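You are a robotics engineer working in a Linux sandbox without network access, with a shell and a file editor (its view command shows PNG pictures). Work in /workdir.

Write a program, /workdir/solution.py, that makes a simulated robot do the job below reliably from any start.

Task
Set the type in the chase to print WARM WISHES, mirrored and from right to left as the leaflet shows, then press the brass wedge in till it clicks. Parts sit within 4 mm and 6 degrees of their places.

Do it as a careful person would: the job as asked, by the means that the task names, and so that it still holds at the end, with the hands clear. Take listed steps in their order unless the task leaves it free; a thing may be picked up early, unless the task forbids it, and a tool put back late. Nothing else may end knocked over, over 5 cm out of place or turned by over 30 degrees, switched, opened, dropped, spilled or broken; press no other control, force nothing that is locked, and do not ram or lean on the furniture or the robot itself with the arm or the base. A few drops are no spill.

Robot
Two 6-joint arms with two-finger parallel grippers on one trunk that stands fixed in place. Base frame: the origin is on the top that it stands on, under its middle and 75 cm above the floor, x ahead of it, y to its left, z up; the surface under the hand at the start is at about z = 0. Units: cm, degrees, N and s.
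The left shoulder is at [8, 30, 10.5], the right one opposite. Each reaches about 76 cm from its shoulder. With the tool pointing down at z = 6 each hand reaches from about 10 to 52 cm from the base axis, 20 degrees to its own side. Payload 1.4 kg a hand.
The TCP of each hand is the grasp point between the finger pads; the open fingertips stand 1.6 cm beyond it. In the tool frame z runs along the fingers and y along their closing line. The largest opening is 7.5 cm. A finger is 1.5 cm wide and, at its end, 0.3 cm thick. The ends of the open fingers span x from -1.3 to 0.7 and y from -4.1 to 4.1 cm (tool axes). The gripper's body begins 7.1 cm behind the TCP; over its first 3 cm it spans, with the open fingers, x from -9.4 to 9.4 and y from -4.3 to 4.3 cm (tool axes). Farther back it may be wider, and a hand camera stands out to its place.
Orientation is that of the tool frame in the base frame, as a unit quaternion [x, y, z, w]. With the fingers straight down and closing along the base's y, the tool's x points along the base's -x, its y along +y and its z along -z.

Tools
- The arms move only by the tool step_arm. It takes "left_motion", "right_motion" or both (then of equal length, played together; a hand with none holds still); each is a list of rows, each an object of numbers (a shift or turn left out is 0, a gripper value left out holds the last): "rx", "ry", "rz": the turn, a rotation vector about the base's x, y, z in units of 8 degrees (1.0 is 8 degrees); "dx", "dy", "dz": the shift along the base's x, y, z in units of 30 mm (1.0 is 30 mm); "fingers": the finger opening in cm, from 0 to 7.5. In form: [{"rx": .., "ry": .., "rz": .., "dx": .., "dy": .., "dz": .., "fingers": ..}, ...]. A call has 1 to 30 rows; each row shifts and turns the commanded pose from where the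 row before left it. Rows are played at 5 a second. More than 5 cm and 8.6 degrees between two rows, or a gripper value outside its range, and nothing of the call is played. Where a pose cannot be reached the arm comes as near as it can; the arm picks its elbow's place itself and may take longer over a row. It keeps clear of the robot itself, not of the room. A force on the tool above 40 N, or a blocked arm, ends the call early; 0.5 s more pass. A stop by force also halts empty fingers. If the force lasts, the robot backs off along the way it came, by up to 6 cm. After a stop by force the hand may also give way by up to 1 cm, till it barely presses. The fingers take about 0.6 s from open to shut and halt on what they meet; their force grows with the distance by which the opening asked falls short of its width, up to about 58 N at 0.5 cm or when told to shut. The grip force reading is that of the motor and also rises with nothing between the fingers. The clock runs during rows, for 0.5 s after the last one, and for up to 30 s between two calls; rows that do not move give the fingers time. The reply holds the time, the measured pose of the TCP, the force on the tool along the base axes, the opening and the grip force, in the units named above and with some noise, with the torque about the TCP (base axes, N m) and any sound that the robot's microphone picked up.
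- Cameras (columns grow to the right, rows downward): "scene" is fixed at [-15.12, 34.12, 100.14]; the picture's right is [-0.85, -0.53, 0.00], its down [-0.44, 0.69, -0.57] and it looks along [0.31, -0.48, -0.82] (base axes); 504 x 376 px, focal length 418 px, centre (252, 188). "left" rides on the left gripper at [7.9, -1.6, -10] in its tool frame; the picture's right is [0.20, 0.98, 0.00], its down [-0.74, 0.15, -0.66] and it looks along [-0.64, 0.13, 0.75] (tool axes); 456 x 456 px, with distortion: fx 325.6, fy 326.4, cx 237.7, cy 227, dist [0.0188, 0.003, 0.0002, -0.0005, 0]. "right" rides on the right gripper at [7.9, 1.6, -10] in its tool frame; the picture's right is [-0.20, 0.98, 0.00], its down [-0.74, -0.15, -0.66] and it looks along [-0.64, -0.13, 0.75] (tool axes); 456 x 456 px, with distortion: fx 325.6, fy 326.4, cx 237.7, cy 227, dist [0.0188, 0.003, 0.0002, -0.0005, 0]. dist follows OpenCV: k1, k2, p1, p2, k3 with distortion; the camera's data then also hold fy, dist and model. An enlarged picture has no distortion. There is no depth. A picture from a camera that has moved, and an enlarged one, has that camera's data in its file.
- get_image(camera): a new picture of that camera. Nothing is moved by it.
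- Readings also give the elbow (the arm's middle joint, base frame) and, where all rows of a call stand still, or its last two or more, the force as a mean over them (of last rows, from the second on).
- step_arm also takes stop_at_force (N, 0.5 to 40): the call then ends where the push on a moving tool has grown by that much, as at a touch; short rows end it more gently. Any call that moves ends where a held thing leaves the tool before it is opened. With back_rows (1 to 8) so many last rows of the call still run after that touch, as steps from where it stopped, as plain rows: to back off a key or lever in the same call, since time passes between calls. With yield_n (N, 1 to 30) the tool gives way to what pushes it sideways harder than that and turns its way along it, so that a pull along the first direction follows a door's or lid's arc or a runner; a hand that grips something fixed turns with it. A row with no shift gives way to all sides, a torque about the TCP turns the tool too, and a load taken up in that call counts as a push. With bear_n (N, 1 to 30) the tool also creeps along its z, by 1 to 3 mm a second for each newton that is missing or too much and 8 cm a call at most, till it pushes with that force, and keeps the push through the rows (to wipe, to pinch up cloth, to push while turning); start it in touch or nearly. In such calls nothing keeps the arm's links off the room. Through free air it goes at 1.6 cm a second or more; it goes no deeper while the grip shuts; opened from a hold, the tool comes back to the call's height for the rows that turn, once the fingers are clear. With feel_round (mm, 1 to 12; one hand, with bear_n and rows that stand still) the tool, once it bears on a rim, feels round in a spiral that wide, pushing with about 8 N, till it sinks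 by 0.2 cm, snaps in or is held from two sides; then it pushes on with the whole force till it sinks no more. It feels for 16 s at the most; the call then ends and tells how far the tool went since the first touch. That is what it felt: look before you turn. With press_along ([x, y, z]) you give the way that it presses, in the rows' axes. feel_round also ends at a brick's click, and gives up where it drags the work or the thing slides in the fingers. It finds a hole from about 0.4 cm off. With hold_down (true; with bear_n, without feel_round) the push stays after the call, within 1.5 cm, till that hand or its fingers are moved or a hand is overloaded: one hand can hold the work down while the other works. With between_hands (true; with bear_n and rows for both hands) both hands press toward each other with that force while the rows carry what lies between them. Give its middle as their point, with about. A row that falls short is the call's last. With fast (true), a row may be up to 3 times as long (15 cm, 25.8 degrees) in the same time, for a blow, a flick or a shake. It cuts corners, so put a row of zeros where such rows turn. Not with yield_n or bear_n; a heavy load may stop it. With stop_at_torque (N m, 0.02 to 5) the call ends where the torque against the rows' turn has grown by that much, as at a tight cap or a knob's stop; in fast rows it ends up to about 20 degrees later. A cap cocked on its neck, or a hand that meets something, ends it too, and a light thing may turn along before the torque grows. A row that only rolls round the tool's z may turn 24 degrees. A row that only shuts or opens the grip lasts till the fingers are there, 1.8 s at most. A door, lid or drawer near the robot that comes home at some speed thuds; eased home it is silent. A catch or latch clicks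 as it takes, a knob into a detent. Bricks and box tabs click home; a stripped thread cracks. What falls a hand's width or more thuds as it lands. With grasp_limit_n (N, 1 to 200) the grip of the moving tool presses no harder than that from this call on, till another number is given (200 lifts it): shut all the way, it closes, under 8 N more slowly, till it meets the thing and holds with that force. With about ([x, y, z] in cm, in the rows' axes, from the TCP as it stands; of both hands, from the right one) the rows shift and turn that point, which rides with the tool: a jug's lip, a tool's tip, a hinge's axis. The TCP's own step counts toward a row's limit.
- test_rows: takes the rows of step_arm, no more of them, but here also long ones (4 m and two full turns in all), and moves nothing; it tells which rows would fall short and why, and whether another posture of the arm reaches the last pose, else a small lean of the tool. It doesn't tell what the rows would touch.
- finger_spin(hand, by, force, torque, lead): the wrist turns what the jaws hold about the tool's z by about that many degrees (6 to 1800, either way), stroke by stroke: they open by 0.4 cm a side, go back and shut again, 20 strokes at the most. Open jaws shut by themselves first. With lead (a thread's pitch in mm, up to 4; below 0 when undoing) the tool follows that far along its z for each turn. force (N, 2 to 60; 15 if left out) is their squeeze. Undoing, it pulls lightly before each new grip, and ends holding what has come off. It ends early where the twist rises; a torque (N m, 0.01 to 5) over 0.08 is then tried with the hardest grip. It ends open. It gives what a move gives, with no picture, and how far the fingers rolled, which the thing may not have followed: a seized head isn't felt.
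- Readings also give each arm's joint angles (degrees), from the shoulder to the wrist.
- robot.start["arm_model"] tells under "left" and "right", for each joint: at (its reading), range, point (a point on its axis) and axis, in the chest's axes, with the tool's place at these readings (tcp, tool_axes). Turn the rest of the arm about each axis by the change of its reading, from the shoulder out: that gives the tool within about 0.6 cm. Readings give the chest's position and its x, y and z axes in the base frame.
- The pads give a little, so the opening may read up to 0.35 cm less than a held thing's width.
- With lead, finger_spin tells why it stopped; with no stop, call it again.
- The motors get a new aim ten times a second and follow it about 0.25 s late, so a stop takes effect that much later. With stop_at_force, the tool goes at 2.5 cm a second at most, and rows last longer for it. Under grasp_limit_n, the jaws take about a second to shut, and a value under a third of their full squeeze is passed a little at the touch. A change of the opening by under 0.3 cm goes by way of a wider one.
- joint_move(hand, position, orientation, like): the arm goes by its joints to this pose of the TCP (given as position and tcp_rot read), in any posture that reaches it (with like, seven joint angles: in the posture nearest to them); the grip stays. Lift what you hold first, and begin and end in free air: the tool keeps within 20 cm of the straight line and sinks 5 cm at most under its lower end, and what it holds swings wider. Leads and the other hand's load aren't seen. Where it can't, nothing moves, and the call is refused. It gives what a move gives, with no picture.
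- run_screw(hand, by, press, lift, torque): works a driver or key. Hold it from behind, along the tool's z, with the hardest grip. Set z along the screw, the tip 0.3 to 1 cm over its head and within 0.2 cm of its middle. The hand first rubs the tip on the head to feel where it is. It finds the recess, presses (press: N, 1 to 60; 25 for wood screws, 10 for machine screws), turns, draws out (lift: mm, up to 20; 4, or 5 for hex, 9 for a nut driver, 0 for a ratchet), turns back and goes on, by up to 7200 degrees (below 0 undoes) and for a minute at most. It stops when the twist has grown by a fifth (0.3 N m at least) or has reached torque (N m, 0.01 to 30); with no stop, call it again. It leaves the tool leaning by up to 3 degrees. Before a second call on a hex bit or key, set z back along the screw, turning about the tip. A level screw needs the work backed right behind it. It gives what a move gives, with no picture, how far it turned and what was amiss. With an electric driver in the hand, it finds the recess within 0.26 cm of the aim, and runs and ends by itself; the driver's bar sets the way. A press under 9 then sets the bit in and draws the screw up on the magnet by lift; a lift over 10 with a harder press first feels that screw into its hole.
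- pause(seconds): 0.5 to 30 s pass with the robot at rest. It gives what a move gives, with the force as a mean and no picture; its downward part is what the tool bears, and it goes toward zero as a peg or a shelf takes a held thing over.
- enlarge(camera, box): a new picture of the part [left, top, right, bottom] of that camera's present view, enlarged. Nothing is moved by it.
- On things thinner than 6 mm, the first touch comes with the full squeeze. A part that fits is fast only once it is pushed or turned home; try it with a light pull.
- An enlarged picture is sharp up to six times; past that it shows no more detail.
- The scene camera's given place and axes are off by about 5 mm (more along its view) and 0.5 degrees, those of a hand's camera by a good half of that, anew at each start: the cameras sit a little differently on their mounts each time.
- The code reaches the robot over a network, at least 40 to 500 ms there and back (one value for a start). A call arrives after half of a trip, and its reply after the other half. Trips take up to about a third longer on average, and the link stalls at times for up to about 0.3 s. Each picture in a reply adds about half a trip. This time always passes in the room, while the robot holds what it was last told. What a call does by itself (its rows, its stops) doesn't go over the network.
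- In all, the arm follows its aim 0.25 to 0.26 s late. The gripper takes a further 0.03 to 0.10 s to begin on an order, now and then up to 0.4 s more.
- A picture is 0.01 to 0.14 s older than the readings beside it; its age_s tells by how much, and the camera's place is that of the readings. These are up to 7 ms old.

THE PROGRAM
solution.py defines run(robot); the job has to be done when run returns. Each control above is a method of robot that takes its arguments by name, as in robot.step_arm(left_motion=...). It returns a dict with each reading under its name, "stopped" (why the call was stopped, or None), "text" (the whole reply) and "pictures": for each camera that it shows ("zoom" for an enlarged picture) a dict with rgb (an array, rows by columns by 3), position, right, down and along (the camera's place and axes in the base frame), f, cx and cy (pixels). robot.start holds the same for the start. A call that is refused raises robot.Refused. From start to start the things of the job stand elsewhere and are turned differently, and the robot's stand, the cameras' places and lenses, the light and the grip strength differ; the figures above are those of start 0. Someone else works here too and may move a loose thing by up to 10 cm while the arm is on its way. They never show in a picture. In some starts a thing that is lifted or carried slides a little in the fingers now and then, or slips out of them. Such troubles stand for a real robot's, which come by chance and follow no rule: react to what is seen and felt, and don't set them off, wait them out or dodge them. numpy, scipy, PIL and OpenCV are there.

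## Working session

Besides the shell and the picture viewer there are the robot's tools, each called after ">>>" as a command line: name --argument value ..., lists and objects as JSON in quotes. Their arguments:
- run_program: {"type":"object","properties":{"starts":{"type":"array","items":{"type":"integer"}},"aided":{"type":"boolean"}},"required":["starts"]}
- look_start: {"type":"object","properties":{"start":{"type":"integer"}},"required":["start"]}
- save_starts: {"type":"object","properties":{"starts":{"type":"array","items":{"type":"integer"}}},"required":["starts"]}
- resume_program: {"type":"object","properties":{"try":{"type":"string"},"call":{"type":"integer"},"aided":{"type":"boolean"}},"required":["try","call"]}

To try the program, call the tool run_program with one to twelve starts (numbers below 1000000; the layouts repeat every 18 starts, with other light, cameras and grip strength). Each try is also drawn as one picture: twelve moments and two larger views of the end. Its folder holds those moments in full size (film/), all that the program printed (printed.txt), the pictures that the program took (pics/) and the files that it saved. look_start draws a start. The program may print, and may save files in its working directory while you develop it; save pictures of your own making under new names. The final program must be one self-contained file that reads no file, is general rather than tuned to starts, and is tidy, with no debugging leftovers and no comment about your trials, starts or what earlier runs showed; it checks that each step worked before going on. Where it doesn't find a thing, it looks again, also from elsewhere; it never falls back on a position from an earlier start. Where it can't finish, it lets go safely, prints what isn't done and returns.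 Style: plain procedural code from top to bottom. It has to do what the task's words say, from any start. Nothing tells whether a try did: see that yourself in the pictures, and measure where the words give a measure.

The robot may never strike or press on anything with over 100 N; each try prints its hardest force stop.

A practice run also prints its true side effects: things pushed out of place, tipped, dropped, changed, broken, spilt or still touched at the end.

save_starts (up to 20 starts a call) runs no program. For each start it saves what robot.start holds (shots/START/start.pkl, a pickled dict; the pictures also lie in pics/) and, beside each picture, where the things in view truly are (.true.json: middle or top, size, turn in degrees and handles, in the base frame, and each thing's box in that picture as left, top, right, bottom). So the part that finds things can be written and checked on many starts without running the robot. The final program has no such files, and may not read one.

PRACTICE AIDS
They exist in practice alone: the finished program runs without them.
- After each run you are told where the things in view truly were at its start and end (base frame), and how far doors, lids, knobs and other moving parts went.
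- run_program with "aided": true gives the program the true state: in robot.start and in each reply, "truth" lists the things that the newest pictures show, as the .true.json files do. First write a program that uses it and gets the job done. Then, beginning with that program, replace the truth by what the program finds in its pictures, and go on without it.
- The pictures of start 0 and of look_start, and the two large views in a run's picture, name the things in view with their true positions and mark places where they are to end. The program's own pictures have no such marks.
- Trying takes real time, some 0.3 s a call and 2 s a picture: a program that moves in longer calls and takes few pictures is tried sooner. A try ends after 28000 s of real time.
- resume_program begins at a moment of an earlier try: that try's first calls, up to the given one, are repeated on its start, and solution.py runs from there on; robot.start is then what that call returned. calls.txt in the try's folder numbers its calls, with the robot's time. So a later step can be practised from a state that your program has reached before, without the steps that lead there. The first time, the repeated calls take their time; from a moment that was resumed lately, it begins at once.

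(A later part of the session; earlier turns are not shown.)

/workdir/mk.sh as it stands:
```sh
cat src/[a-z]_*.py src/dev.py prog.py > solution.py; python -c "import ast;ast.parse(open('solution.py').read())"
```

```bash
cd /workdir && sh mk.sh && wc -l src/*.py solution.py && cat prog.py && cat src/b_arm.py
```

```text
   140 src/a_head.py
   313 src/b_arm.py
   122 src/c_view.py
   369 src/d_find.py
    50 src/dev.py
   364 src/e_know.py
   197 src/f_plan.py
   283 src/g_work.py
   137 src/h_run.py
  1980 solution.py
  3955 total
def run(robot):
    robot=Spy(robot); t0=time.time(); job=new_job(robot)
    try: work(robot,job)
    except Exception as e: say(traceback.format_exc()); print('CRASH',repr(e))
    dump(robot,job={k:v for k,v in job.items() if k not in('robot',)}); print(round(time.time()-t0))
# ---------------------------------------------------------------- the arms

def arm_from(start, hand):
    """An arm's joints and its outline as balls, both in the posture of the start."""
    model, chest = start["arm_model"][hand], np.array(start["chest position"])
    used = [j for j, (low, high) in enumerate(model["range"]) if high > low]
    points, axes = np.array(model["point"])[used] + chest, unit(np.array(model["axis"])[used])
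    tool = frame(np.array(model["tool_axes"]).T, model["tcp"] + chest)
    tool[:3, :3] = Rotation.from_matrix(tool[:3, :3]).as_matrix()
    wrist = carry(tool, PALM_BALLS[-1, :3])
    motor = wrist + 6.4 * unit(points[4] - wrist)
    balls = [(0, points[0] * [1, 1, 0] + 3 * Z, 4.2), (0, points[1], 4.2)]
    balls += [(1, points[1] + t * (points[2] - points[1]), r) for t, r in ((.25, 3.6), (.5, 3.6), (.75, 4), (1, 5.5))]
    balls += [(2, points[2] + t * (points[3] - points[2]), 4.5) for t in (.25, .5, .75, 1)]
    balls += [(3, motor, 4.4), (3, (motor + points[3]) / 2, 4.0)]
    lens = inverse(pose_in(start, hand)) @ camera_of(start["pictures"][hand])
    palm = np.vstack([PALM_BALLS, np.r_[lens[:3, 3] + [0.8, 0, -0.9], 1.8], np.r_[lens[:3, 3] * [0.5, 0.7, 1.1], 1.2]])
    return {"used": used, "at": np.array(model["at"])[used], "range": np.array(model["range"])[used],
            "points": points, "axes": axes, "tool": tool, "balls": balls, "palm": palm,
            "slack": np.zeros(6), "given_lens": lens, "lens": lens, "held": None}


def links(arm, joints):
    """How far each link has moved from the posture of the start."""
    moved, chain = np.eye(4), []
    for j in range(6):
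        turn = spin(arm["axes"][j], joints[..., j] - arm["at"][j])
        turn[..., :3, 3] = arm["points"][j] - turn[..., :3, :3] @ arm["points"][j]
        moved = moved @ turn
        chain.append(moved)
    return chain


def tool_at(arm, joints):
    return links(arm, joints)[5] @ arm["tool"]


def joints_for(arm, poses):
    """The joint angles for tool poses, and how many degrees they stay inside their ranges (-1: no reach)."""
    poses = np.asarray(poses).reshape(-1, 4, 4)
    on_roll = arm["points"][5] + np.outer([0, 15], arm["axes"][5])
    goal = carry(poses @ inverse(arm["tool"]), on_roll)
    reach, rest = goal[:, 0] - arm["points"][0], on_roll[0] - arm["points"][0]
    joints = np.tile(arm["at"], (len(poses), 1))
    swing = np.arctan2(reach[:, 1], reach[:, 0]) - np.arctan2(rest[1], rest[0])
    joints[:, 0] += np.degrees(swing) * arm["axes"][0, 2]
    for _ in range(16):
        chain = links(arm, joints)
        here = carry(chain[4], on_roll)
        miss = (goal - here).reshape(-1, 6, 1)
        lever = np.stack([np.cross((chain[j][:, :3, :3] @ arm["axes"][j])[:, None],
                                   here - carry(chain[j], arm["points"][j:j + 1])).reshape(-1, 6)
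                          for j in range(5)], axis=1)
        step = np.degrees(np.linalg.solve(lever @ lever.swapaxes(1, 2) + 0.3 * np.eye(5), lever @ miss)[..., 0])
        joints[:, :5] += step / np.maximum(1, np.abs(step).max(1, keepdims=True) / 20)
    tools = tool_at(arm, joints)
    along = np.sign(arm["axes"][5] @ arm["tool"][:3, 2])
    roll = np.arctan2((poses[:, :3, 0] * tools[:, :3, 1]).sum(1), (poses[:, :3, 0] * tools[:, :3, 0]).sum(1))
    joints[:, 5] = (joints[:, 5] + along * np.degrees(roll) + 180) % 360 - 180
    read = joints - arm["slack"]
    spare = np.minimum(read - arm["range"][:, 0], arm["range"][:, 1] - read).min(1)
    return joints, np.where(np.abs(miss).max((1, 2)) < 0.03, spare, -1.0)


def pose_in(reply, hand):
    return frame(Rotation.from_quat(reply[hand + "_tcp_rot"]).as_matrix(), reply[hand + "_position"])


def camera_of(picture):
    axes = np.array([picture["right"], picture["down"], picture["along"]]).T
    return frame(Rotation.from_matrix(axes).as_matrix(), picture["position"])


def other_hand(hand):
    return HANDS[hand == "right"]


def read_pose(job, hand):
    return pose_in(job["now"], hand)


def read_joints(job, hand):
    return np.array(job["now"][hand + "_joint angles"])[job[hand]["used"]]


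def true_joints(job, hand):
    return read_joints(job, hand) + job[hand]["slack"]


def correction(arm, joints):
    """What takes the tool's pose as read at these joint readings to its true pose."""
    return tool_at(arm, joints + arm["slack"]) @ inverse(tool_at(arm, joints))


def true_pose(job, hand):
    return correction(job[hand], read_joints(job, hand)) @ read_pose(job, hand)


def opening(job, hand):
    return job["now"][hand + "_gripper_width"]


def is_holding(job, hand):
    held = job[hand]["held"]
    return held is not None and -0.4 < opening(job, hand) - held["width"] < 0.15


# ---------------------------------------------------------------- room to move

def hand_balls(arm, width):
    return np.vstack([arm["palm"]] + [(FINGER_BALLS + [0, width / 2, 0, 0]) * [1, side, 1, 1] for side in (1, -1)])


def outline(arm, joints, width, load=None):
    """Centres and radii of the balls that cover an arm, its fingers and, as the last ones, its load."""
    chain = links(arm, np.atleast_2d(joints))
    hand = np.vstack([hand_balls(arm, width)] + ([] if load is None else [np.r_[carry(load, 1.2 * Z), 1.5]]))
    centres = [carry(chain[link], centre[None]) for link, centre, _ in arm["balls"]]
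    centres.append(carry(chain[5] @ arm["tool"], hand[:, :3]))
    return np.concatenate(centres, axis=1), np.r_[[ball[2] for ball in arm["balls"]], hand[:, 3]]


def gap_between(centres, radii, others, other_radii):
    squares = ((centres ** 2).sum(-1)[..., None] + (others ** 2).sum(-1)[..., None, :]
               - 2 * centres @ np.swapaxes(others, -1, -2))
    return (np.sqrt(np.maximum(squares, 0)) - radii[:, None] - other_radii).min((-1, -2))


def on_map(grid, points):
    cell = np.clip(np.rint((points[..., :2] - CELLS[0, 0, :2]) / PITCH).astype(int), 0, np.array(CORE.shape) - 1)
    return grid[cell[..., 0], cell[..., 1]]


def wall_gap(job, points):
    """How far points are from the walls, the leaflets (they lean back) and all that has not been seen yet."""
    return on_map(job["room"], points - points[..., 2:] * LEAFLET_LEAN * X)


def balls_now(job, hand):
    centres, radii = outline(job[hand], true_joints(job, hand), opening(job, hand))
    return centres[0], radii


def room_gap(job, hand, joints, width, load=None, other_arm=True):
    """The least distance from the arm to walls, leaflets, the mast, the other arm and its own foot."""
    centres, radii = outline(job[hand], joints, width, load)
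    others, other_radii = balls_now(job, other_hand(hand))
    count = len(others) if other_arm else 3
    return np.min([gap_between(centres[:, 10:], radii[10:], centres[:, :5], radii[:5]) + 1.0,
                   gap_between(centres, radii, MAST_BALLS[:, :3], MAST_BALLS[:, 3]),
                   gap_between(centres, radii, others[:count], other_radii[:count] + 1.5 * (np.arange(count) > 2)) - 0.5,
                   (wall_gap(job, centres[:, 4:]) - radii[4:]).min(1)], axis=0)


def table_gap(job, hand, tools, width, boxes):
    """The least distance from the hand to boxes, given as (pose, low corner, high corner), and to the trays' rims."""
    balls = hand_balls(job[hand], width)
    centres, radii = carry(tools, balls[:, :3]), balls[:, 3]
    gaps = [(centres[..., 2] - radii - np.where(balls[:, 2] > -1, -1.0, TRAY_RIM)).min(1)]
    for pose, low, high in boxes:
        local = carry(inverse(pose), centres)
        gaps.append((np.linalg.norm(local - np.clip(local, low, high), axis=-1) - radii).min(1))
    return np.min(gaps, axis=0)


def cruise_gap(job, hand, joints, other_arm=True):
    """Like room_gap for the hand as it is now, which must also stay above all that lies on the table."""
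    held, width = job[hand]["held"], opening(job, hand)
    load = None if held is None else held["in_hand"]
    centres, radii = outline(job[hand], joints, width, load)
    above = (centres[:, 6:, 2] - radii[6:]).min(1) - (3.6 if held else 6.5)
    return np.minimum(room_gap(job, hand, joints, width, load, other_arm), above)


def between(start, goal, degrees):
    return np.linspace(start, goal, int(np.abs(goal - start).max() / degrees) + 2)


def plan_way(job, hand, goal):
    """Joint postures that lead from the present one to goal with room to spare, or None."""
    arm, start = job[hand], true_joints(job, hand)
    ends = cruise_gap(job, hand, np.array([start, goal]))

    def free(*stations):
        way = np.vstack([between(a, b, 3) for a, b in zip(stations, stations[1:])])
        gone, left = (np.abs(way - end).max(1) for end in (start, goal))
        needed = np.minimum(1.5, np.minimum(ends[0] - 0.2 + 0.04 * gone, ends[1] - 0.2 + 0.04 * left))
        return (cruise_gap(job, hand, way) >= needed).all()

    if free(start, goal):
        return [start, goal]
    chance = np.random.default_rng(0)
    for spread in (8, 16, 30, 45):
        vias = start + (goal - start) * np.sort(chance.random((150, 2, 1)), axis=1)
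        vias += (chance.normal(size=(150, 1, 6)) + 0.5 * chance.normal(size=(150, 2, 6))) * spread * 0.8
        vias = np.clip(vias, arm["range"][:, 0] + arm["slack"] + 4, arm["range"][:, 1] + arm["slack"] - 4)
        vias[..., 4] = np.clip(vias[..., 4], 40, 140)
        vias = vias[(cruise_gap(job, hand, vias.reshape(-1, 6)).reshape(-1, 2) > 1.5).all(1)]
        detour = sum(np.linalg.norm(b - a, axis=-1) for a, b in
                     ((start, vias[:, 0]), (vias[:, 0], vias[:, 1]), (vias[:, 1], goal)))
        for first, second in vias[np.argsort(detour)][:60]:
            if free(start, first, second, goal):
                return [start, first, second, goal]
    return None


# ---------------------------------------------------------------- moving

def rows_of(steps):
    names = ("dx", "dy", "dz", "rx", "ry", "rz")
    return [dict(zip(names, (np.asarray(step) / [3, 3, 3, 8, 8, 8]).tolist())) for step in steps]


def play(job, hand, steps, fingers=None, **options):
    """Run steps (shift in cm, turn in degrees) as rows. Returns whether the robot stopped them."""
    rows = rows_of(steps)
    if fingers is not None:
        rows[0]["fingers"] = float(fingers)
    for first in range(0, len(rows), 30):
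        job["now"] = job["robot"].step_arm(**{hand + "_motion": rows[first:first + 30]}, **options)
        job["heard"] += [line for line in job["now"]["text"].splitlines() if line.startswith("heard")]
        if job[hand]["held"] and opening(job, hand) < job[hand]["held"]["width"] - 0.5:
            raise Slipped
        if job["now"]["stopped"]:
            return True
    return False


def set_fingers(job, hand, width, **options):
    play(job, hand, np.zeros((3, 6)), width, **options)


def move(job, hand, goal, pace=1.5, **options):
    """Go straight to a true pose, by at most pace cm a row. Returns whether the robot stopped it."""
    arm = job[hand]
    joints, spare = joints_for(arm, goal)
    read = joints[0] - arm["slack"] if spare[0] > -1 else read_joints(job, hand)
    step = difference(inverse(correction(arm, read)) @ goal, read_pose(job, hand))
    count = int(max(np.linalg.norm(step[:3]) / pace, np.linalg.norm(step[3:]) / 5)) + 1
    return play(job, hand, [step / count] * count, **options)


def can_reach(job, hand, goal):
    """Ask the robot whether it would go straight to a pose that is near."""
    rows = rows_of([difference(goal, true_pose(job, hand))])
    return "short" not in job["robot"].test_rows(**{hand + "_motion": rows})["text"]


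def is_at(job, hand, goal, cm, degrees):
    miss = difference(goal, true_pose(job, hand))
    return np.linalg.norm(miss[:3]) < cm and np.linalg.norm(miss[3:]) < degrees


def settle(job, hand, goal, cm=0.3, degrees=2.0, tries=3):
    """Correct the pose until the readings agree with goal. Where something is in the way, the push is taken back."""
    for _ in range(tries):
        before = difference(goal, true_pose(job, hand))
        if is_at(job, hand, goal, cm, degrees) or move(job, hand, goal):
            break
        after = difference(goal, true_pose(job, hand))
        if np.linalg.norm(after[:3]) > max(0.7, 0.75 * np.linalg.norm(before[:3])):
            play(job, hand, [-(before + after / 2) / 3] * 3)
            return False
    return is_at(job, hand, goal, cm, degrees)


def travel(job, hand, goal, fingers=None):
    """Take the hand through free air to a true pose. Returns whether it got there."""
    arm = job[hand]
    joints, spare = joints_for(arm, goal)
    clear = spare[0] > 0 and room_gap(job, hand, joints, min(opening(job, hand), fingers or WIDE_OPEN))[0] > -0.6
    way = plan_way(job, hand, joints[0]) if clear else None
    if way is None:
        return False
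    postures = np.vstack([between(a, b, 0.7) for a, b in zip(way, way[1:])])
    poses = tool_at(arm, postures - arm["slack"])
    steps, last = [], read_pose(job, hand)
    for index, pose in enumerate(poses):
        step = difference(pose, last)
        ease = min(1.0, 0.35 + 0.05 * min(index, len(poses) - index))
        if np.linalg.norm(step[:3]) > 2.6 * ease or np.linalg.norm(step[3:]) > 6 * ease or index == len(poses) - 1:
            steps.append(step)
            last = pose
    return not play(job, hand, steps, fingers) and (is_at(job, hand, goal, 0.6, 3) or
                                                    is_at(job, hand, goal, 3, 10) and settle(job, hand, goal, 0.6, 3))


def step_aside(job, hand, lane, lane_radii):
    """Take an arm away from some balls."""
    arm, now = job[hand], true_joints(job, hand)

    def distance(joints):
        centres, radii = outline(arm, joints, WIDE_OPEN)
        return np.minimum(gap_between(centres[:, 3:], radii[3:], lane, lane_radii), 10)

    stands = ((20, 13, 0), (26, 13, 0), (35, 13, 0), (22, 22, 25), (30, 30, 45))
    poses = np.array([shift(*arm["points"][0, :2]) @ spin(Z, swing) @ pointing_down((reach, 0, height), lean=lean)
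                      for swing, (reach, height, lean) in product(range(-105, 106, 15), stands)])
    joints, spare = joints_for(arm, poses)
    gain = distance(joints) - distance(now) - np.abs(joints - now).max(1) / 40
    gain[(spare < 4) | (cruise_gap(job, hand, joints) < 1.5)] = 0
    for index in np.argsort(-gain)[:6]:
        if gain[index] < 1.5 or travel(job, hand, poses[index]):
            break


def make_way(job, hand, goal):
    """Take the other arm away from the postures by which this arm goes to a pose."""
    postures = np.linspace(true_joints(job, hand), joints_for(job[hand], goal)[0][0], 6)[1:]
    lane, radii = outline(job[hand], postures, WIDE_OPEN)
    step_aside(job, other_hand(hand), lane.reshape(-1, 3), np.tile(radii, len(postures)))
```

```bash
cd /workdir && cat src/a_head.py && cat src/g_work.py && cat src/h_run.py && cat src/dev.py
```

```text
"""Set WARM * WISHES in the type chase, mirrored from the START end, and press the wedge home.

Lengths are in cm, angles in degrees unless a name says otherwise. A pose is a 4 x 4 matrix.
A block's frame has its origin under its middle, x to the right of its mirrored glyph and y to the
glyph's top. The chase's frame has its origin under its middle, x toward START and y like a set block.
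"""
from itertools import product

import cv2
import numpy as np
from scipy.optimize import least_squares
from scipy.spatial.transform import Rotation

HANDS = ("right", "left")
LINE = "WARM*WISHES"
WEDGE, CHASE, FINGERS = "wedge", "chase", "fingers"
X, Y, Z = np.eye(3)

# Blocks: widths, and the glyphs' outlines (holes after a slash) in tenths of a mm.
WIDTH = {"W": 2.5, "A": 2.0, "R": 1.7, "M": 2.3, "*": 2.2, "I": 1.0, "S": 1.5, "H": 1.8, "E": 1.4,
         "O": 2.1, "N": 1.9, "T": 1.6, WEDGE: 1.4}
DEPTH, BODY, FACE, DRAFT = 2.6, 2.1, 2.3, 0.02
WEDGE_TOP, WEDGE_RINGS = 3.2, ((0.96, 2.55, 0.0), (1.36, 2.55, 0.85), (1.36, 2.55, 3.18))
GLYPHS = {
    "W": "-105 100 -65 -100 -27 -100 0 50 27 -100 65 -100 105 100 73 100 46 -55 18 100 -18 100 -46 -55 -73 100",
    "A": "-21 100 -80 -100 -46 -100 -31 -48 31 -48 46 -100 80 -100 21 100 / 0 66 24 -17 -24 -17",
    "R": "-23 100 -45 85 -57 62 -57 28 -49 0 -27 -17 -65 -100 -32 -100 2 -25 34 -25 34 -100 65 -100 65 100"
         " / -13 69 34 69 34 7 -11 8 -26 23 -26 54",
    "M": "-95 100 -95 -100 -61 -100 -61 49 -14 -100 14 -100 61 49 61 -100 95 -100 95 100 44 100 0 -44 -44 100",
    "*": "15 -9 41 -9 58 -27 80 -21 99 0 80 21 58 27 41 9",
    "I": "-19 100 -19 -100 19 -100 19 100",
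    "S": "-21 100 -44 84 -51 52 -26 47 -20 63 -11 71 9 72 23 61 23 45 16 27 -17 16 -42 5 -54 -24 -54 -55"
         " -46 -83 -23 -100 21 -100 46 -80 55 -47 30 -39 24 -59 8 -67 -14 -68 -29 -54 -27 -31 -14 -18"
         " 17 -9 41 7 49 35 48 62 40 85 18 100",
    "H": "-70 100 -70 -100 -36 -100 -36 -14 36 -14 36 -100 70 -100 70 100 36 100 36 20 -36 20 -36 100",
    "E": "-45 100 -45 70 25 70 25 17 -40 17 -40 -14 25 -14 25 -70 -50 -70 -50 -100 50 -100 50 100",
    "O": "-27 100 -66 73 -85 25 -85 -25 -66 -73 -27 -100 27 -100 66 -73 85 -25 85 25 66 73 27 100"
         " / -16 67 16 67 41 46 52 0 41 -46 16 -67 -16 -67 -41 -46 -52 0 -41 46",
    "N": "74 100 32 100 -42 -50 -42 100 -74 100 -74 -100 -32 -100 42 50 42 -100 74 -100",
    "T": "-59 100 -59 70 -14 70 -14 -100 14 -100 14 70 59 70 59 100",
}

# The chase: half sizes of plate, rails and channel, and the heights of the channel's floor and the rails.
PLATE, RAILS, CHANNEL = (12.8, 3.95), (12.34, 2.36), (11.15, 1.36)
FLOOR, RAIL_TOP = 0.8, 1.8
INLAY = -11.75

# How far from tight each part is left, so that the play in the line is shared out; and the sides and rolls to tilt one in.
EASE = (-0.05,) * 8 + (0.08, 0.16, 0.24, 0.36)
ROLLS = np.array([(1, 17.0), (-1, 17.0), (1, 12.0), (-1, 12.0)])

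# The gripper as balls in the tool frame: x, y (for a finger, outward from its pad), z and radius.
FINGER_BALLS = np.array([
    [0.3, 0.12, 1.35, 0.25], [-0.5, 0.12, 1.35, 0.25], [0.25, 0.18, 0.7, 0.36], [-0.9, 0.18, 0.7, 0.36],
    [0.15, 0.25, -0.2, 0.48], [-1.45, 0.25, -0.2, 0.48], [0.0, 0.5, -1.6, 0.7], [-2.4, 0.5, -1.6, 0.7],
    [-0.1, 0.9, -3.6, 1.0], [-3.7, 0.9, -3.3, 1.0], [-0.3, 1.3, -6.0, 1.4], [-5.6, 1.3, -5.3, 1.3],
    [-8.3, 1.3, -6.2, 1.4]])
PALM_BALLS = np.array([
    [-0.6, -3.4, -7.5, 1.5], [-0.6, 3.4, -7.5, 1.5], [-8.2, -3.4, -7.5, 1.5], [-8.2, 3.4, -7.5, 1.5],
    [-7.6, 0, -9.5, 2.3], [-4.4, 0, -11.5, 3.2], [-4.4, 0, -16.4, 3.6]])
MAST_BALLS = np.array([[0, 0, 2, 5.2], [0, 0, 6.5, 4.0], [-15, -4, 65, 5], [-15, 4, 65, 5]]
                      + [[0.32 * (4 - z), 0, z, 2.9] for z in range(10, 62, 3)])
FINGER_EDGE = np.array([[-2.97, 0, -1.46], [-0.67, 0, 1.55], [0.46, 0, 1.57], [0.58, 0.22, 1.51], [0.6, 0.61, -0.77]])
TIP, WIDE_OPEN = 1.6, 7.5

# The map of the table: its cells, and the space between the arms that is taken to be free of tall things.
PITCH = 0.5
CELLS = np.stack(np.meshgrid(np.arange(-20, 80, PITCH), np.arange(-100, 70, PITCH), 0.0, indexing="ij"), -1)[:, :, 0]
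CORE = (CELLS[..., 0] < 38) & (np.abs(CELLS[..., 1]) < 40)
LEAFLET_LEAN, TRAY_RIM = 0.27, 0.8


class Stuck(Exception):
    """The job cannot go on."""


class Slipped(Exception):
    """A part has left the fingers."""


# ---------------------------------------------------------------- poses

def frame(turn=None, place=(0, 0, 0)):
    turn = np.eye(3) if turn is None else np.asarray(turn)
    pose = np.zeros(turn.shape[:-2] + (4, 4))
    pose[..., :3, :3], pose[..., :3, 3], pose[..., 3, 3] = turn, place, 1
    return pose


def shift(x=0.0, y=0.0, z=0.0):
    return frame(None, (x, y, z))


def spin(axis, degrees):
    """The turn about a unit axis through the origin; degrees may be an array."""
    angle = np.radians(degrees)[..., None, None]
    cross = np.cross(np.eye(3), axis)
    return frame(np.eye(3) + np.sin(angle) * cross + (1 - np.cos(angle)) * (cross @ cross))


def inverse(pose):
    return np.linalg.inv(pose)


def carry(pose, points):
    return np.asarray(points) @ np.swapaxes(pose[..., :3, :3], -1, -2) + (
        pose[..., None, :3, 3] if pose.ndim > 2 else pose[:3, 3])


def unit(vectors):
    return vectors / (np.linalg.norm(vectors, axis=-1, keepdims=True) + 1e-12)


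def difference(goal, pose):
    """The shift and the rotation vector, in the base's axes, that take pose to goal."""
    turn = Rotation.from_matrix(goal[:3, :3] @ pose[:3, :3].T).as_rotvec(degrees=True)
    return np.r_[goal[:3, 3] - pose[:3, 3], turn]


def offset(step):
    return frame(Rotation.from_rotvec(step[3:], degrees=True).as_matrix(), step[:3])


def raised(pose, height):
    return shift(z=height) @ pose


def heading(pose):
    return np.degrees(np.arctan2(pose[1, 0], pose[0, 0]))


def tilt(pose):
    return np.degrees(np.arccos(np.clip(pose[2, 2], -1, 1)))


def pointing_down(place, yaw=0.0, lean=0.0):
    """A tool pose. At yaw 0 the camera is on the robot's side; a positive lean tips the hand toward it."""
    return shift(*place) @ spin(Z, yaw) @ spin(Y, 180.0 - lean)


# ---------------------------------------------------------------- handling the parts

def rise(job, hand, height=HOVER):
    move(job, hand, raised(true_pose(job, hand), height), pace=1.0)


def load_of(job, hand):
    return true_pose(job, hand) @ job[hand]["held"]["in_hand"]


def hover(job, hand, tool, fingers=None):
    """Bring the hand above a pose. A pose that it cannot get to is shunned from then on."""
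    make_way(job, hand, tool)
    if travel(job, hand, raised(tool, HOVER), fingers) and can_reach(job, hand, tool):
        return True
    say("   hover failed", difference(raised(tool, HOVER), true_pose(job, hand)))
    job["shunned"].append((hand, tool))
    return False


def sight_thing(job, hand, thing, cm):
    """Find a thing again in the hand's picture, within cm of where it was. Returns it anew, or None."""
    place = place_of(thing)
    view = look(job, hand, place, 10 + 4 * cm)
    read_colours(job, view)
    found = refit(view, thing["kind"], thing["pose"], cm, 1.5 * cm, 4, obstacles(job, place, thing))
    say("   sight", thing["kind"], f2(found, ("sight", "body", "ink", "like", "score", "tan", "brass")), found and difference(found["pose"], thing["pose"]))
    if found is None or found["body"] < 0.55 or found["tan"] < 0.35 and not is_sure(found):
        return None
    forget(job, thing)
    job["things"].append({**record(job, found, thing), **{key: thing[key] for key in ("sure", "looks")}})
    calibrate(job, hand)
    return job["things"][-1]


def pick(job, thing, grip):
    """Take a thing off the table. Returns whether the hand holds it."""
    hand, to_tool = grip["hand"], inverse(grip["in_hand"])
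    tool = levelled(thing["kind"], thing["pose"]) @ to_tool
    if not hover(job, hand, tool, grip["width"] + SPREAD):
        return False
    for cm, height in ((0.6, 3.0), (0.25, 0.0)):
        place = place_of(thing)
        thing = None if thing["camera"] == "scene" else sight_thing(job, hand, thing, cm)
        if thing is None:
            job["shunned"].append((hand, tool))
            rise(job, hand, max(0.0, 9 - true_pose(job, hand)[2, 3]))
            glance(job, hand, place, 24)
            return False
        tool = thing["pose"] @ to_tool
        move(job, hand, raised(tool, height + 0.3), pace=0.8)
        settle(job, hand, raised(tool, height), 0.4 if height else 0.15, 1.5)
    say("   at", difference(tool, true_pose(job, hand)))
    if is_at(job, hand, tool, 0.5, 4):
        set_fingers(job, hand, 0)
        width = max(opening(job, hand), WIDTH["I"]) if grip["loose"] else grip["width"]
        job[hand]["held"] = {**grip, "as_taken": grip["in_hand"], "width": width}
    say("   closed", opening(job, hand), job["now"][hand + "_grasp_force"])
    if not is_holding(job, hand):
        job["shunned"].append((hand, tool))
        release(job, hand, grip["width"] + SPREAD)
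        return False
    forget(job, thing)
    rise(job, hand)
    return True


def release(job, hand, width):
    job[hand]["held"] = None
    set_fingers(job, hand, width)
    rise(job, hand)
    set_fingers(job, hand, WIDE_OPEN)


def sight_load(job, hand, view):
    """Find how the load sits between the fingers: about as it was taken, unless it has clearly slid."""
    held, tool = job[hand]["held"], tool_in(job, view)
    view = {**view, "clear": clear_of_robot(job, view, [np.sign(job[hand]["lens"][1, 3])])}
    load = tool @ held["as_taken"]
    pivot = frame(tool[:3, :3], middle_of(held["kind"], load))
    boxes = boxes_of(CHASE, job["chase"]["pose"])
    found, slid = (fit(view, held["kind"], load, np.array([cm, 0.08, cm, 1.2, degrees, 1.2]), pivot, boxes)
                   for cm, degrees in ((0.15, 1.5), (0.6, 15)))
    if slid and (found is None or slid["score"] > found["score"] + 1.0):
        found = slid
    say("   load", f2(found), found and difference(inverse(tool) @ found["pose"], held["as_taken"]), found is slid)
    if found is None or found["body"] < 0.5:
        return False
    held["in_hand"] = inverse(tool) @ found["pose"]
    if found is slid:
        held["as_taken"] = held["in_hand"]
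    return True


def sight_work(job, hand, span, reach):
    """Look at the load and at the chase around it. Returns whether both are there."""
    view = look(job, hand, load_of(job, hand)[:3, 3], span)
    if not (is_holding(job, hand) and sight_load(job, hand, view)):
        return False
    load = boxes_of(job[hand]["held"]["kind"], load_of(job, hand))
    return sight_chase(job, view, reach, load) or sight_chase(job, view, 2 * reach, load)


def load_in_chase(job, hand):
    return inverse(job["chase"]["pose"]) @ load_of(job, hand)


def tool_for(job, hand, pose):
    """The tool's pose that puts the load into a pose in the chase's frame."""
    return job["chase"]["pose"] @ pose @ inverse(job[hand]["held"]["in_hand"])


def steer(job, hand, goal, within, tries=4):
    """Bring the load within these distances, along the chase's axes, of a pose. Returns whether it is there.

    Along an axis with no limit the load is left to the rails.
    """
    for turn in range(tries + 1):
        miss = difference(goal, load_in_chase(job, hand))
        say("      steer", -miss, np.round(job["now"][hand + "_ft_force"]))
        if (np.abs(miss[:3]) < within).all() and np.abs(miss[3:]).max() < 1.5:
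            return True
        aim_at = shift(*-miss[:3] * np.isinf(within)) @ goal
        if turn == tries or move(job, hand, tool_for(job, hand, aim_at), pace=0.6):
            return False


def follow(job, hand, poses):
    """Lead the load through poses in the chase's frame. Returns False where it has got onto a rail.

    Its height and its place along the channel are corrected on the way. Across, the soft arm gives way to the rails.
    """
    lifted, side = 0.0, np.sign((poses[1] - poses[0])[1, 3])
    for before, pose in zip(poses, poses[1:]):
        miss = (load_in_chase(job, hand) - before)[:3, 3]
        say("      follow", load_in_chase(job, hand)[1, 3].round(2), difference(load_in_chase(job, hand), before), np.round(job["now"][hand + "_ft_force"]))
        if load_in_chase(job, hand)[1, 3] * side > 0.5:
            return False
        lift = np.clip(lifted - np.clip(0.8 * miss[2], -0.15, 0.25), -0.6, 0.5) - lifted
        lifted += lift
        step = difference(tool_for(job, hand, shift(-0.5 * miss[0], 0, lift) @ pose), tool_for(job, hand, before))
        play(job, hand, [step / 2] * 2)
    return True


def rolled(entry, side, roll, across, depth):
    """A part's pose, rolled to one side, with its foot so far off to that side and its lower edge so far below the rails."""
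    height = RAIL_TOP - depth + DEPTH / 2 * np.sin(np.radians(roll))
    return shift(entry[0, 3], side * across, height) @ spin(X, -side * roll) @ frame(entry[:3, :3])


def is_between_rails(job, hand):
    across, height = load_in_chase(job, hand)[1:3, 3]
    return abs(across) < 0.22 and height < RAIL_TOP - 0.35


def tilt_in(job, hand, entry, side, roll, deeper):
    """Dip one lower edge of the load between the rails, lay its side against a rail and level it as it goes down."""
    steer(job, hand, rolled(entry, side, roll, -0.45, -1.5), (0.4, 0.4, 0.4), 2)
    if not sight_work(job, hand, 20, 0.25):
        return False
    steer(job, hand, rolled(entry, side, roll, -0.5, -0.35), (0.25, 0.2, 0.25), 3)
    dip = 0.028 * roll + deeper
    ways = ((1, -0.42, dip), (1, -0.14, dip), (1, 0.14, dip + 0.05), (1, 0.42, dip + 0.12), (0.85, 0.68, 0.7),
            (0.56, 0.68, 0.75), (0.28, 0.68, 0.75), (0, 0.5, 0.75), (0, 0, 0.75))
    poses = [rolled(entry, side, share * roll, across, depth) for share, across, depth in ways]
    steer(job, hand, poses[0], (0.4, 0.3, 0.12), 2)
    if not (follow(job, hand, poses) and sight_work(job, hand, 20, 0.25)):
        return False
    say("      led", difference(load_in_chase(job, hand), entry), np.round(job["now"][hand + "_ft_force"]))
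    if abs(load_in_chase(job, hand)[1, 3]) < 0.22:
        steer(job, hand, poses[-1], (0.4, np.inf, 0.25), 2)
    return is_between_rails(job, hand)


def look_over(job, hand, entry):
    """Hover where the end of the line, or of the channel, shows in front of the load, and look."""
    tool, chase = tool_for(job, hand, entry), job["chase"]["pose"]
    mark = min(line_end(job) + 1.5, 9.5) if entry[0, 3] > -6.5 else -10.0
    back = mark - 2.5 * np.sign(tool[:3, 0] @ chase[:3, 0]) - entry[0, 3]
    make_way(job, hand, tool)
    for share in (1, 0.5, 0):
        if travel(job, hand, raised(tool_for(job, hand, shift(share * back) @ entry), HOVER)):
            return sight_work(job, hand, 40, 2)
    job["shunned"].append((hand, tool))
    return False


def lower_in(job, hand, entry, slot):
    """Bring the load down between the rails and into its slot. Returns whether it is there."""
    tool = tool_for(job, hand, entry)
    if (reach_cost(job, hand, tool[None], DEPTH + 0.8, obstacles(job, tool[:3, 3]), 0.6)[0] == np.inf
            or not can_reach(job, hand, tool)):
        say("   no room to set it")
        job["shunned"].append((hand, tool))
        return False
    tools = np.array([tool_for(job, hand, rolled(entry, side, roll, -0.4, 0.4)) for side, roll in ROLLS])
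    joints, spare = joints_for(job[hand], tools)
    room = np.minimum(room_gap(job, hand, joints, DEPTH), 3 * table_gap(job, hand, tools, DEPTH, obstacles(job, tool[:3, 3])))
    rolls = ROLLS[np.argsort(-np.minimum(spare, 8) - 4 * np.minimum(room, 1) - ROLLS[:, 1] / 4 - np.minimum(spare, 30) / 60)]
    say("   rolls", rolls.prod(1), spare, room)
    move(job, hand, tool_for(job, hand, raised(entry, 4.0)))
    deeper = 0.0
    for side, roll in rolls[[0, 0, 1, 1]]:
        if tilt_in(job, hand, entry, side, roll, deeper) and slide_up(job, hand, slot):
            return True
        say("   MISSED", side * roll, load_in_chase(job, hand)[:3, 3] - entry[:3, 3])
        deeper = np.clip(deeper + 0.16 * np.sign(side * load_in_chase(job, hand)[1, 3]), -0.2, 0.35)
        rise(job, hand, FLOOR + 3.5 - load_in_chase(job, hand)[2, 3])
    move(job, hand, tool_for(job, hand, raised(entry, HOVER)))
    return False


def slide_up(job, hand, slot):
    """Slide the load along the channel to its slot and stand it on the floor. Returns whether it is there."""
    for _ in range(3):
        steer(job, hand, shift(-0.03, 0, 0.3) @ slot, (0.07, np.inf, 0.2), 3)
        sight_work(job, hand, 22, 0.2)
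        if abs(load_in_chase(job, hand)[0, 3] - slot[0, 3]) < 0.12:
            break
    say("      final", difference(load_in_chase(job, hand), slot), np.round(job["now"][hand + "_ft_force"]))
    if not is_between_rails(job, hand):
        return False
    play(job, hand, [np.r_[(FLOOR - load_in_chase(job, hand)[2, 3]) * Z, 0, 0, 0] / 3] * 3)
    return True


def seat_of(job, view, kind, slot):
    """How a part sits near a slot, in the chase's frame; None unless it stands between the rails there."""
    chase = job["chase"]["pose"]
    found = fit(view, kind, chase @ slot, np.array([0.25, 0.15, 0.25, 2, 2, 2]), chase @ raised(slot, BODY), boxes_of(CHASE, chase))
    if found is None:
        return None
    seat = inverse(chase) @ found["pose"]
    miss = np.abs(difference(seat, slot))
    say("   seat", f2(found), difference(seat, slot))
    return seat if found["body"] > 0.45 and found["score"] > 0 and (miss < (0.8, 0.3, 0.5, 7, 7, 6)).all() else None


def set_in_line(job, hand):
    """Put the load into its slot. Returns whether it is seen to stand there; else it is held still or lies astray."""
    kind, slot = (job[hand]["held"][key] for key in ("kind", "slot"))
    entry = entry_of(kind, slot)
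    if not look_over(job, hand, entry):
        return False
    calibrate(job, hand)
    if not lower_in(job, hand, entry, slot):
        return False
    release(job, hand, DEPTH + 1.0)
    view = look(job, hand, carry(job["chase"]["pose"], slot[:3, 3]), 22)
    if sight_chase(job, view, 0.4, boxes_of(kind, job["chase"]["pose"] @ slot)) and seat_of(job, view, kind, slot) is not None:
        set_line(job, job["line"] + [(kind, slot)])
        return True
    lose(job, carry(job["chase"]["pose"], slot[:3, 3]))
    return False


def put_down(job, hand, pose):
    held = job[hand]["held"]
    if not hover(job, hand, pose @ inverse(held["in_hand"])):
        return False
    if not held["loose"]:
        sight_load(job, hand, look(job, hand, load_of(job, hand)[:3, 3], 12))
    tool = pose @ inverse(held["in_hand"])
    move(job, hand, raised(tool, 0.6), pace=0.8)
    settle(job, hand, tool, 0.1, 1.5, 2)
    say("   put", difference(tool, true_pose(job, hand)), np.round(job["now"][hand + "_ft_force"]))
    release(job, hand, held["width"] + SPREAD)
    notice(job, look(job, hand, pose[:3, 3], 14))
    return True


def set_aside(job, hand):
    """Put the load down on bare wood, on the face that is lowest now."""
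    held, load = job[hand]["held"], load_of(job, hand)
    spots = np.repeat(free_spots(job, load[:3, 3]), 12, axis=0)
    lying = load if held["loose"] else FACES[face_of(load)]
    poses = resting(held["kind"], spin(Z, np.arange(len(spots)) * 30.0) @ lying, spots)
    costs = grip_costs(job, [held], poses, obstacles(job, spots))[0] + np.arange(len(spots)) / 150
    if not any(put_down(job, hand, poses[index]) for index in np.argsort(costs)[:6] if costs[index] < np.inf):
        raise Stuck("there is no room to put a part down")


# ---------------------------------------------------------------- the job

def prepare(job):
    """Learn the cameras' mounts, the table and the chase."""
    for hand in HANDS:
        for _ in range(3):
            if calibrate_lens(job, hand):
                break
            say("lens failed", hand)
            move(job, hand, shift(-3, 0, 1) @ true_pose(job, hand))
    survey(job)
    say("chase", job["chase"] and job["chase"]["pose"][:3, 3], "".join(t["kind"][0] if t["sure"] else "?" for t in job["things"]))
    locate_chase(job)


def recover(job, hand):
    """Open a hand that has lost its part, and look where the part fell."""
    place = true_pose(job, hand)[:3, 3] * (X + Y)
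    say("   SLIPPED", place)
    job[hand]["held"] = None
    rise(job, hand, max(0.0, 10 - true_pose(job, hand)[2, 3]))
    set_fingers(job, hand, WIDE_OPEN)
    lose(job, place)
    inspect(job, place, distance=24, span=24)


def handle(job, thing, grip, put):
    """Take a thing and set it into the line, or put it down in a pose. Returns whether it is in the line."""
    hand, place = grip["hand"], place_of(thing)
    if not pick(job, thing, grip):
        say("   pick failed")
        still = [other for other in job["things"] if other["kind"] == thing["kind"] and apart(place_of(other), place) < 4]
        examine(job, still[0]) if still else lose(job, place)
    elif put is not None:
        put_down(job, hand, put) or set_aside(job, hand)
    elif set_in_line(job, hand):
        return True
    else:
        say("   set failed")
        if job[hand]["held"]:
            set_aside(job, hand)
        locate_chase(job, [hand])
    return False


def set_part(job, kind):
    """Bring the next part into the line. Returns the hand that set it."""
    job["lost at"] = None
    for _ in range(24):
        thing = locate(job, kind)
        plan = plan_move(job, thing)
        if plan is None:
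            say("   no plan", kind, place_of(thing))
            if not search(job, place_of(thing), 16):
                examine(job, thing)
            continue
        say("=====", kind, job["robot"].n, plan[0]["hand"], int(plan[0]["lean"]), "LOOSE" * plan[0]["loose"], "cam", np.sign(plan[0]["in_hand"][0, 0]), "face", face_of(thing["pose"]), place_of(thing), plan[1] is None or (plan[1][:2, 3], face_of(plan[1])), round(job["now"]["clock"]))
        try:
            if handle(job, thing, *plan):
                say("TRUE", true_line(job))
                return plan[0]["hand"]
        except Slipped:
            recover(job, plan[0]["hand"])
    raise Stuck(f"part {kind} would not go into the line")


def has_clicked(job):
    return any("snap" in sound or "click" in sound for sound in job["heard"])


def press_wedge(job, hand):
    """Press on the wedge's top with the shut fingers of the hand that hovers over it, until it clicks."""
    slot = job["line"][-1][1]
    set_line(job, job["line"][:-1])
    for force in (10, 14, 20, 25):
        set_fingers(job, hand, WIDE_OPEN)
        view = look(job, hand, carry(job["chase"]["pose"], slot[:3, 3]), 22)
        sight_chase(job, view, 0.4, boxes_of(WEDGE, job["chase"]["pose"] @ slot))
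        seat = seat_of(job, view, WEDGE, slot)
        top = carry(job["chase"]["pose"], ((slot if seat is None else seat)[0, 3], 0, FLOOR + WEDGE_TOP))
        turn = frame(true_pose(job, hand)[:3, :3])
        tips = carry(turn, FINGER_EDGE[1:3])
        tip = tips[tips[:, 2] < tips[:, 2].min() + 0.25].mean(0)
        above = shift(*(top - tip + 0.6 * Z)) @ turn
        set_fingers(job, hand, 0)
        move(job, hand, raised(above, 0.4), pace=0.8)
        settle(job, hand, above, 0.15)
        play(job, hand, np.zeros((14, 6)), bear_n=force, press_along=[0, 0, -1])
        say("   PRESS", force, difference(true_pose(job, hand), above), job["heard"])
        play(job, hand, [np.r_[0.5 * Z, 0, 0, 0]] * 5)
        move(job, hand, raised(above, 4.0))
        if has_clicked(job):
            set_line(job, job["line"] + [(WEDGE, slot)])
            return
    raise Stuck("the wedge has not clicked")


def parts_astray(job):
    """Look along the finished line. Returns the kinds of the parts that are not seen in their slots."""
    line, astray = job["line"], []
    for group in (line[8:], line[4:8], line[:4]):
        point = carry(job["chase"]["pose"], np.mean([slot[:3, 3] for _, slot in group], axis=0))
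        hand = aim(job, HANDS, point, 22)
        view = hand and look(job, hand, point, 24)
        found = view and sight_chase(job, view, 2)
        for part in group:
            set_line(job, [other for other in line if other is not part])
            if not found or seat_of(job, view, *part) is None:
                astray.append(part[0])
        set_line(job, line)
    return astray


def let_go(job):
    """Lower whatever is held until it rests, let go of it and lift the hands."""
    for hand in HANDS:
        if job[hand]["held"]:
            height = load_of(job, hand)[2, 3]
            job[hand]["held"] = None
            move(job, hand, raised(true_pose(job, hand), -height), pace=0.5, stop_at_force=10)
            set_fingers(job, hand, min(opening(job, hand) + 1.5, WIDE_OPEN))
        rise(job, hand, max(0.0, 10 - true_pose(job, hand)[2, 3]))


def work(robot, job):
    try:
        prepare(job)
        for kind in LINE:
            set_part(job, kind)
        job["heard"].clear()
        press_wedge(job, set_part(job, WEDGE))
        astray = parts_astray(job)
        print("Not seen in place: " + " ".join(astray) if astray else "The line is set and the wedge has clicked home.")
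    except (Stuck, robot.Refused) as trouble:
        let_go(job)
        print(f"Stopped: {trouble}. Not done:", *[*LINE, WEDGE][len(job["line"]):])
    say("TRUE", true_line(job))

# ======== development only
import pickle, time, traceback, sys
np.set_printoptions(precision=2, suppress=True, linewidth=200)
LOG = []
OUT = open('out.txt', 'w')
def say(*a): print(*a, file=OUT, flush=True)
class Spy:
    def __init__(s, r): s.r = r; s.start = r.start; s.Refused = r.Refused; s.n = 0; s.last = r.start; s.truth = r.start.get('truth')
    def __getattr__(s, name):
        def call(**k):
            out = getattr(s.r, name)(**k); s.n += 1
            if out.get('pictures'): s.truth = out.get('truth')
            if 'clock' in out and 'right_position' in out: s.last = out
            LOG.append(dict(n=s.n, call=name, args=k, out=out, read={a: b for a, b in s.last.items() if a != 'pictures'}))
            if out.get('stopped') or name != 'test_rows' and any(w in out['text'] for w in ('reach', 'heard', 'short')):
                say('   #', s.n, name, out.get('stopped'), [l for l in out['text'].split('\n') if any(w in l for w in ('reach', 'heard', 'short'))])
            return out
        return call
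def dump(robot, **k):
    for l in LOG:
        for p in (l['out'].get('pictures') or {}).values(): p['rgb'] = cv2.imencode('.jpg', p['rgb'], [cv2.IMWRITE_JPEG_QUALITY, 96, cv2.IMWRITE_JPEG_SAMPLING_FACTOR, cv2.IMWRITE_JPEG_SAMPLING_FACTOR_444])[1]
    pickle.dump(dict(start=robot.start, log=LOG, fits=FITS, lines=LINES, **k), open('log.pkl', 'wb'))
def truth(job, name=None):
    t = job['robot'].truth or []
    t = t['things'] if isinstance(t, dict) else t
    return [x for x in t if name is None or name in x['name']]
def kind_of(name):
    if name.startswith('letter'): return name.split()[1].upper()
    return {'snowflake block':'*','brass wedge':WEDGE,'type chase':CHASE}.get(name)
def true_line(job):
    c = truth(job, 'chase')
    if not c: return 'no truth'
    c = c[0]; inv = inverse(shift(*c['centre']) @ spin(Z, c['yaw']) @ shift(z=-0.9)); out = f"chase {c['centre']} {c['yaw']}: "
    for x in truth(job):
        p = carry(inv, np.array(x['centre'])); k = kind_of(x['name'])
        if k and k != CHASE and abs(p[0]) < 13 and abs(p[1]) < 4: out += f" {k}({p[0]:.1f},{p[1]:.1f},{p[2]:.1f},y{(x['yaw']-c['yaw']+180)%360-180:.0f},t{x['tilt']})"
    return out
FITS = []
_fit = fit
def fit(view, kind, pose, spread, axes, others=(), faint=0.04):
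    r = _fit(view, kind, pose, spread, axes, others, faint)
    if sys._getframe(1).f_code.co_name.startswith(('sight','seat')) or sys._getframe(2).f_code.co_name.startswith('sight'):
        inv = inverse(view['pose'])
        FITS.append(dict(n=max(l['n'] for l in LOG if l['out'].get('pictures')), kind=kind, cam=view['pose'], prior=pose, spread=spread, axes=axes, others=others, res=r and {k: v for k, v in r.items() if k != 'view'}))
    return r
def f2(found, keys=('sight','body','ink','score')): return found and ' '.join('%s %.2f' % (k, found[k]) for k in keys)
_set_line = set_line
LINES = []
def set_line(job, line): LINES.append((len(LOG), line)); _set_line(job, line)
```

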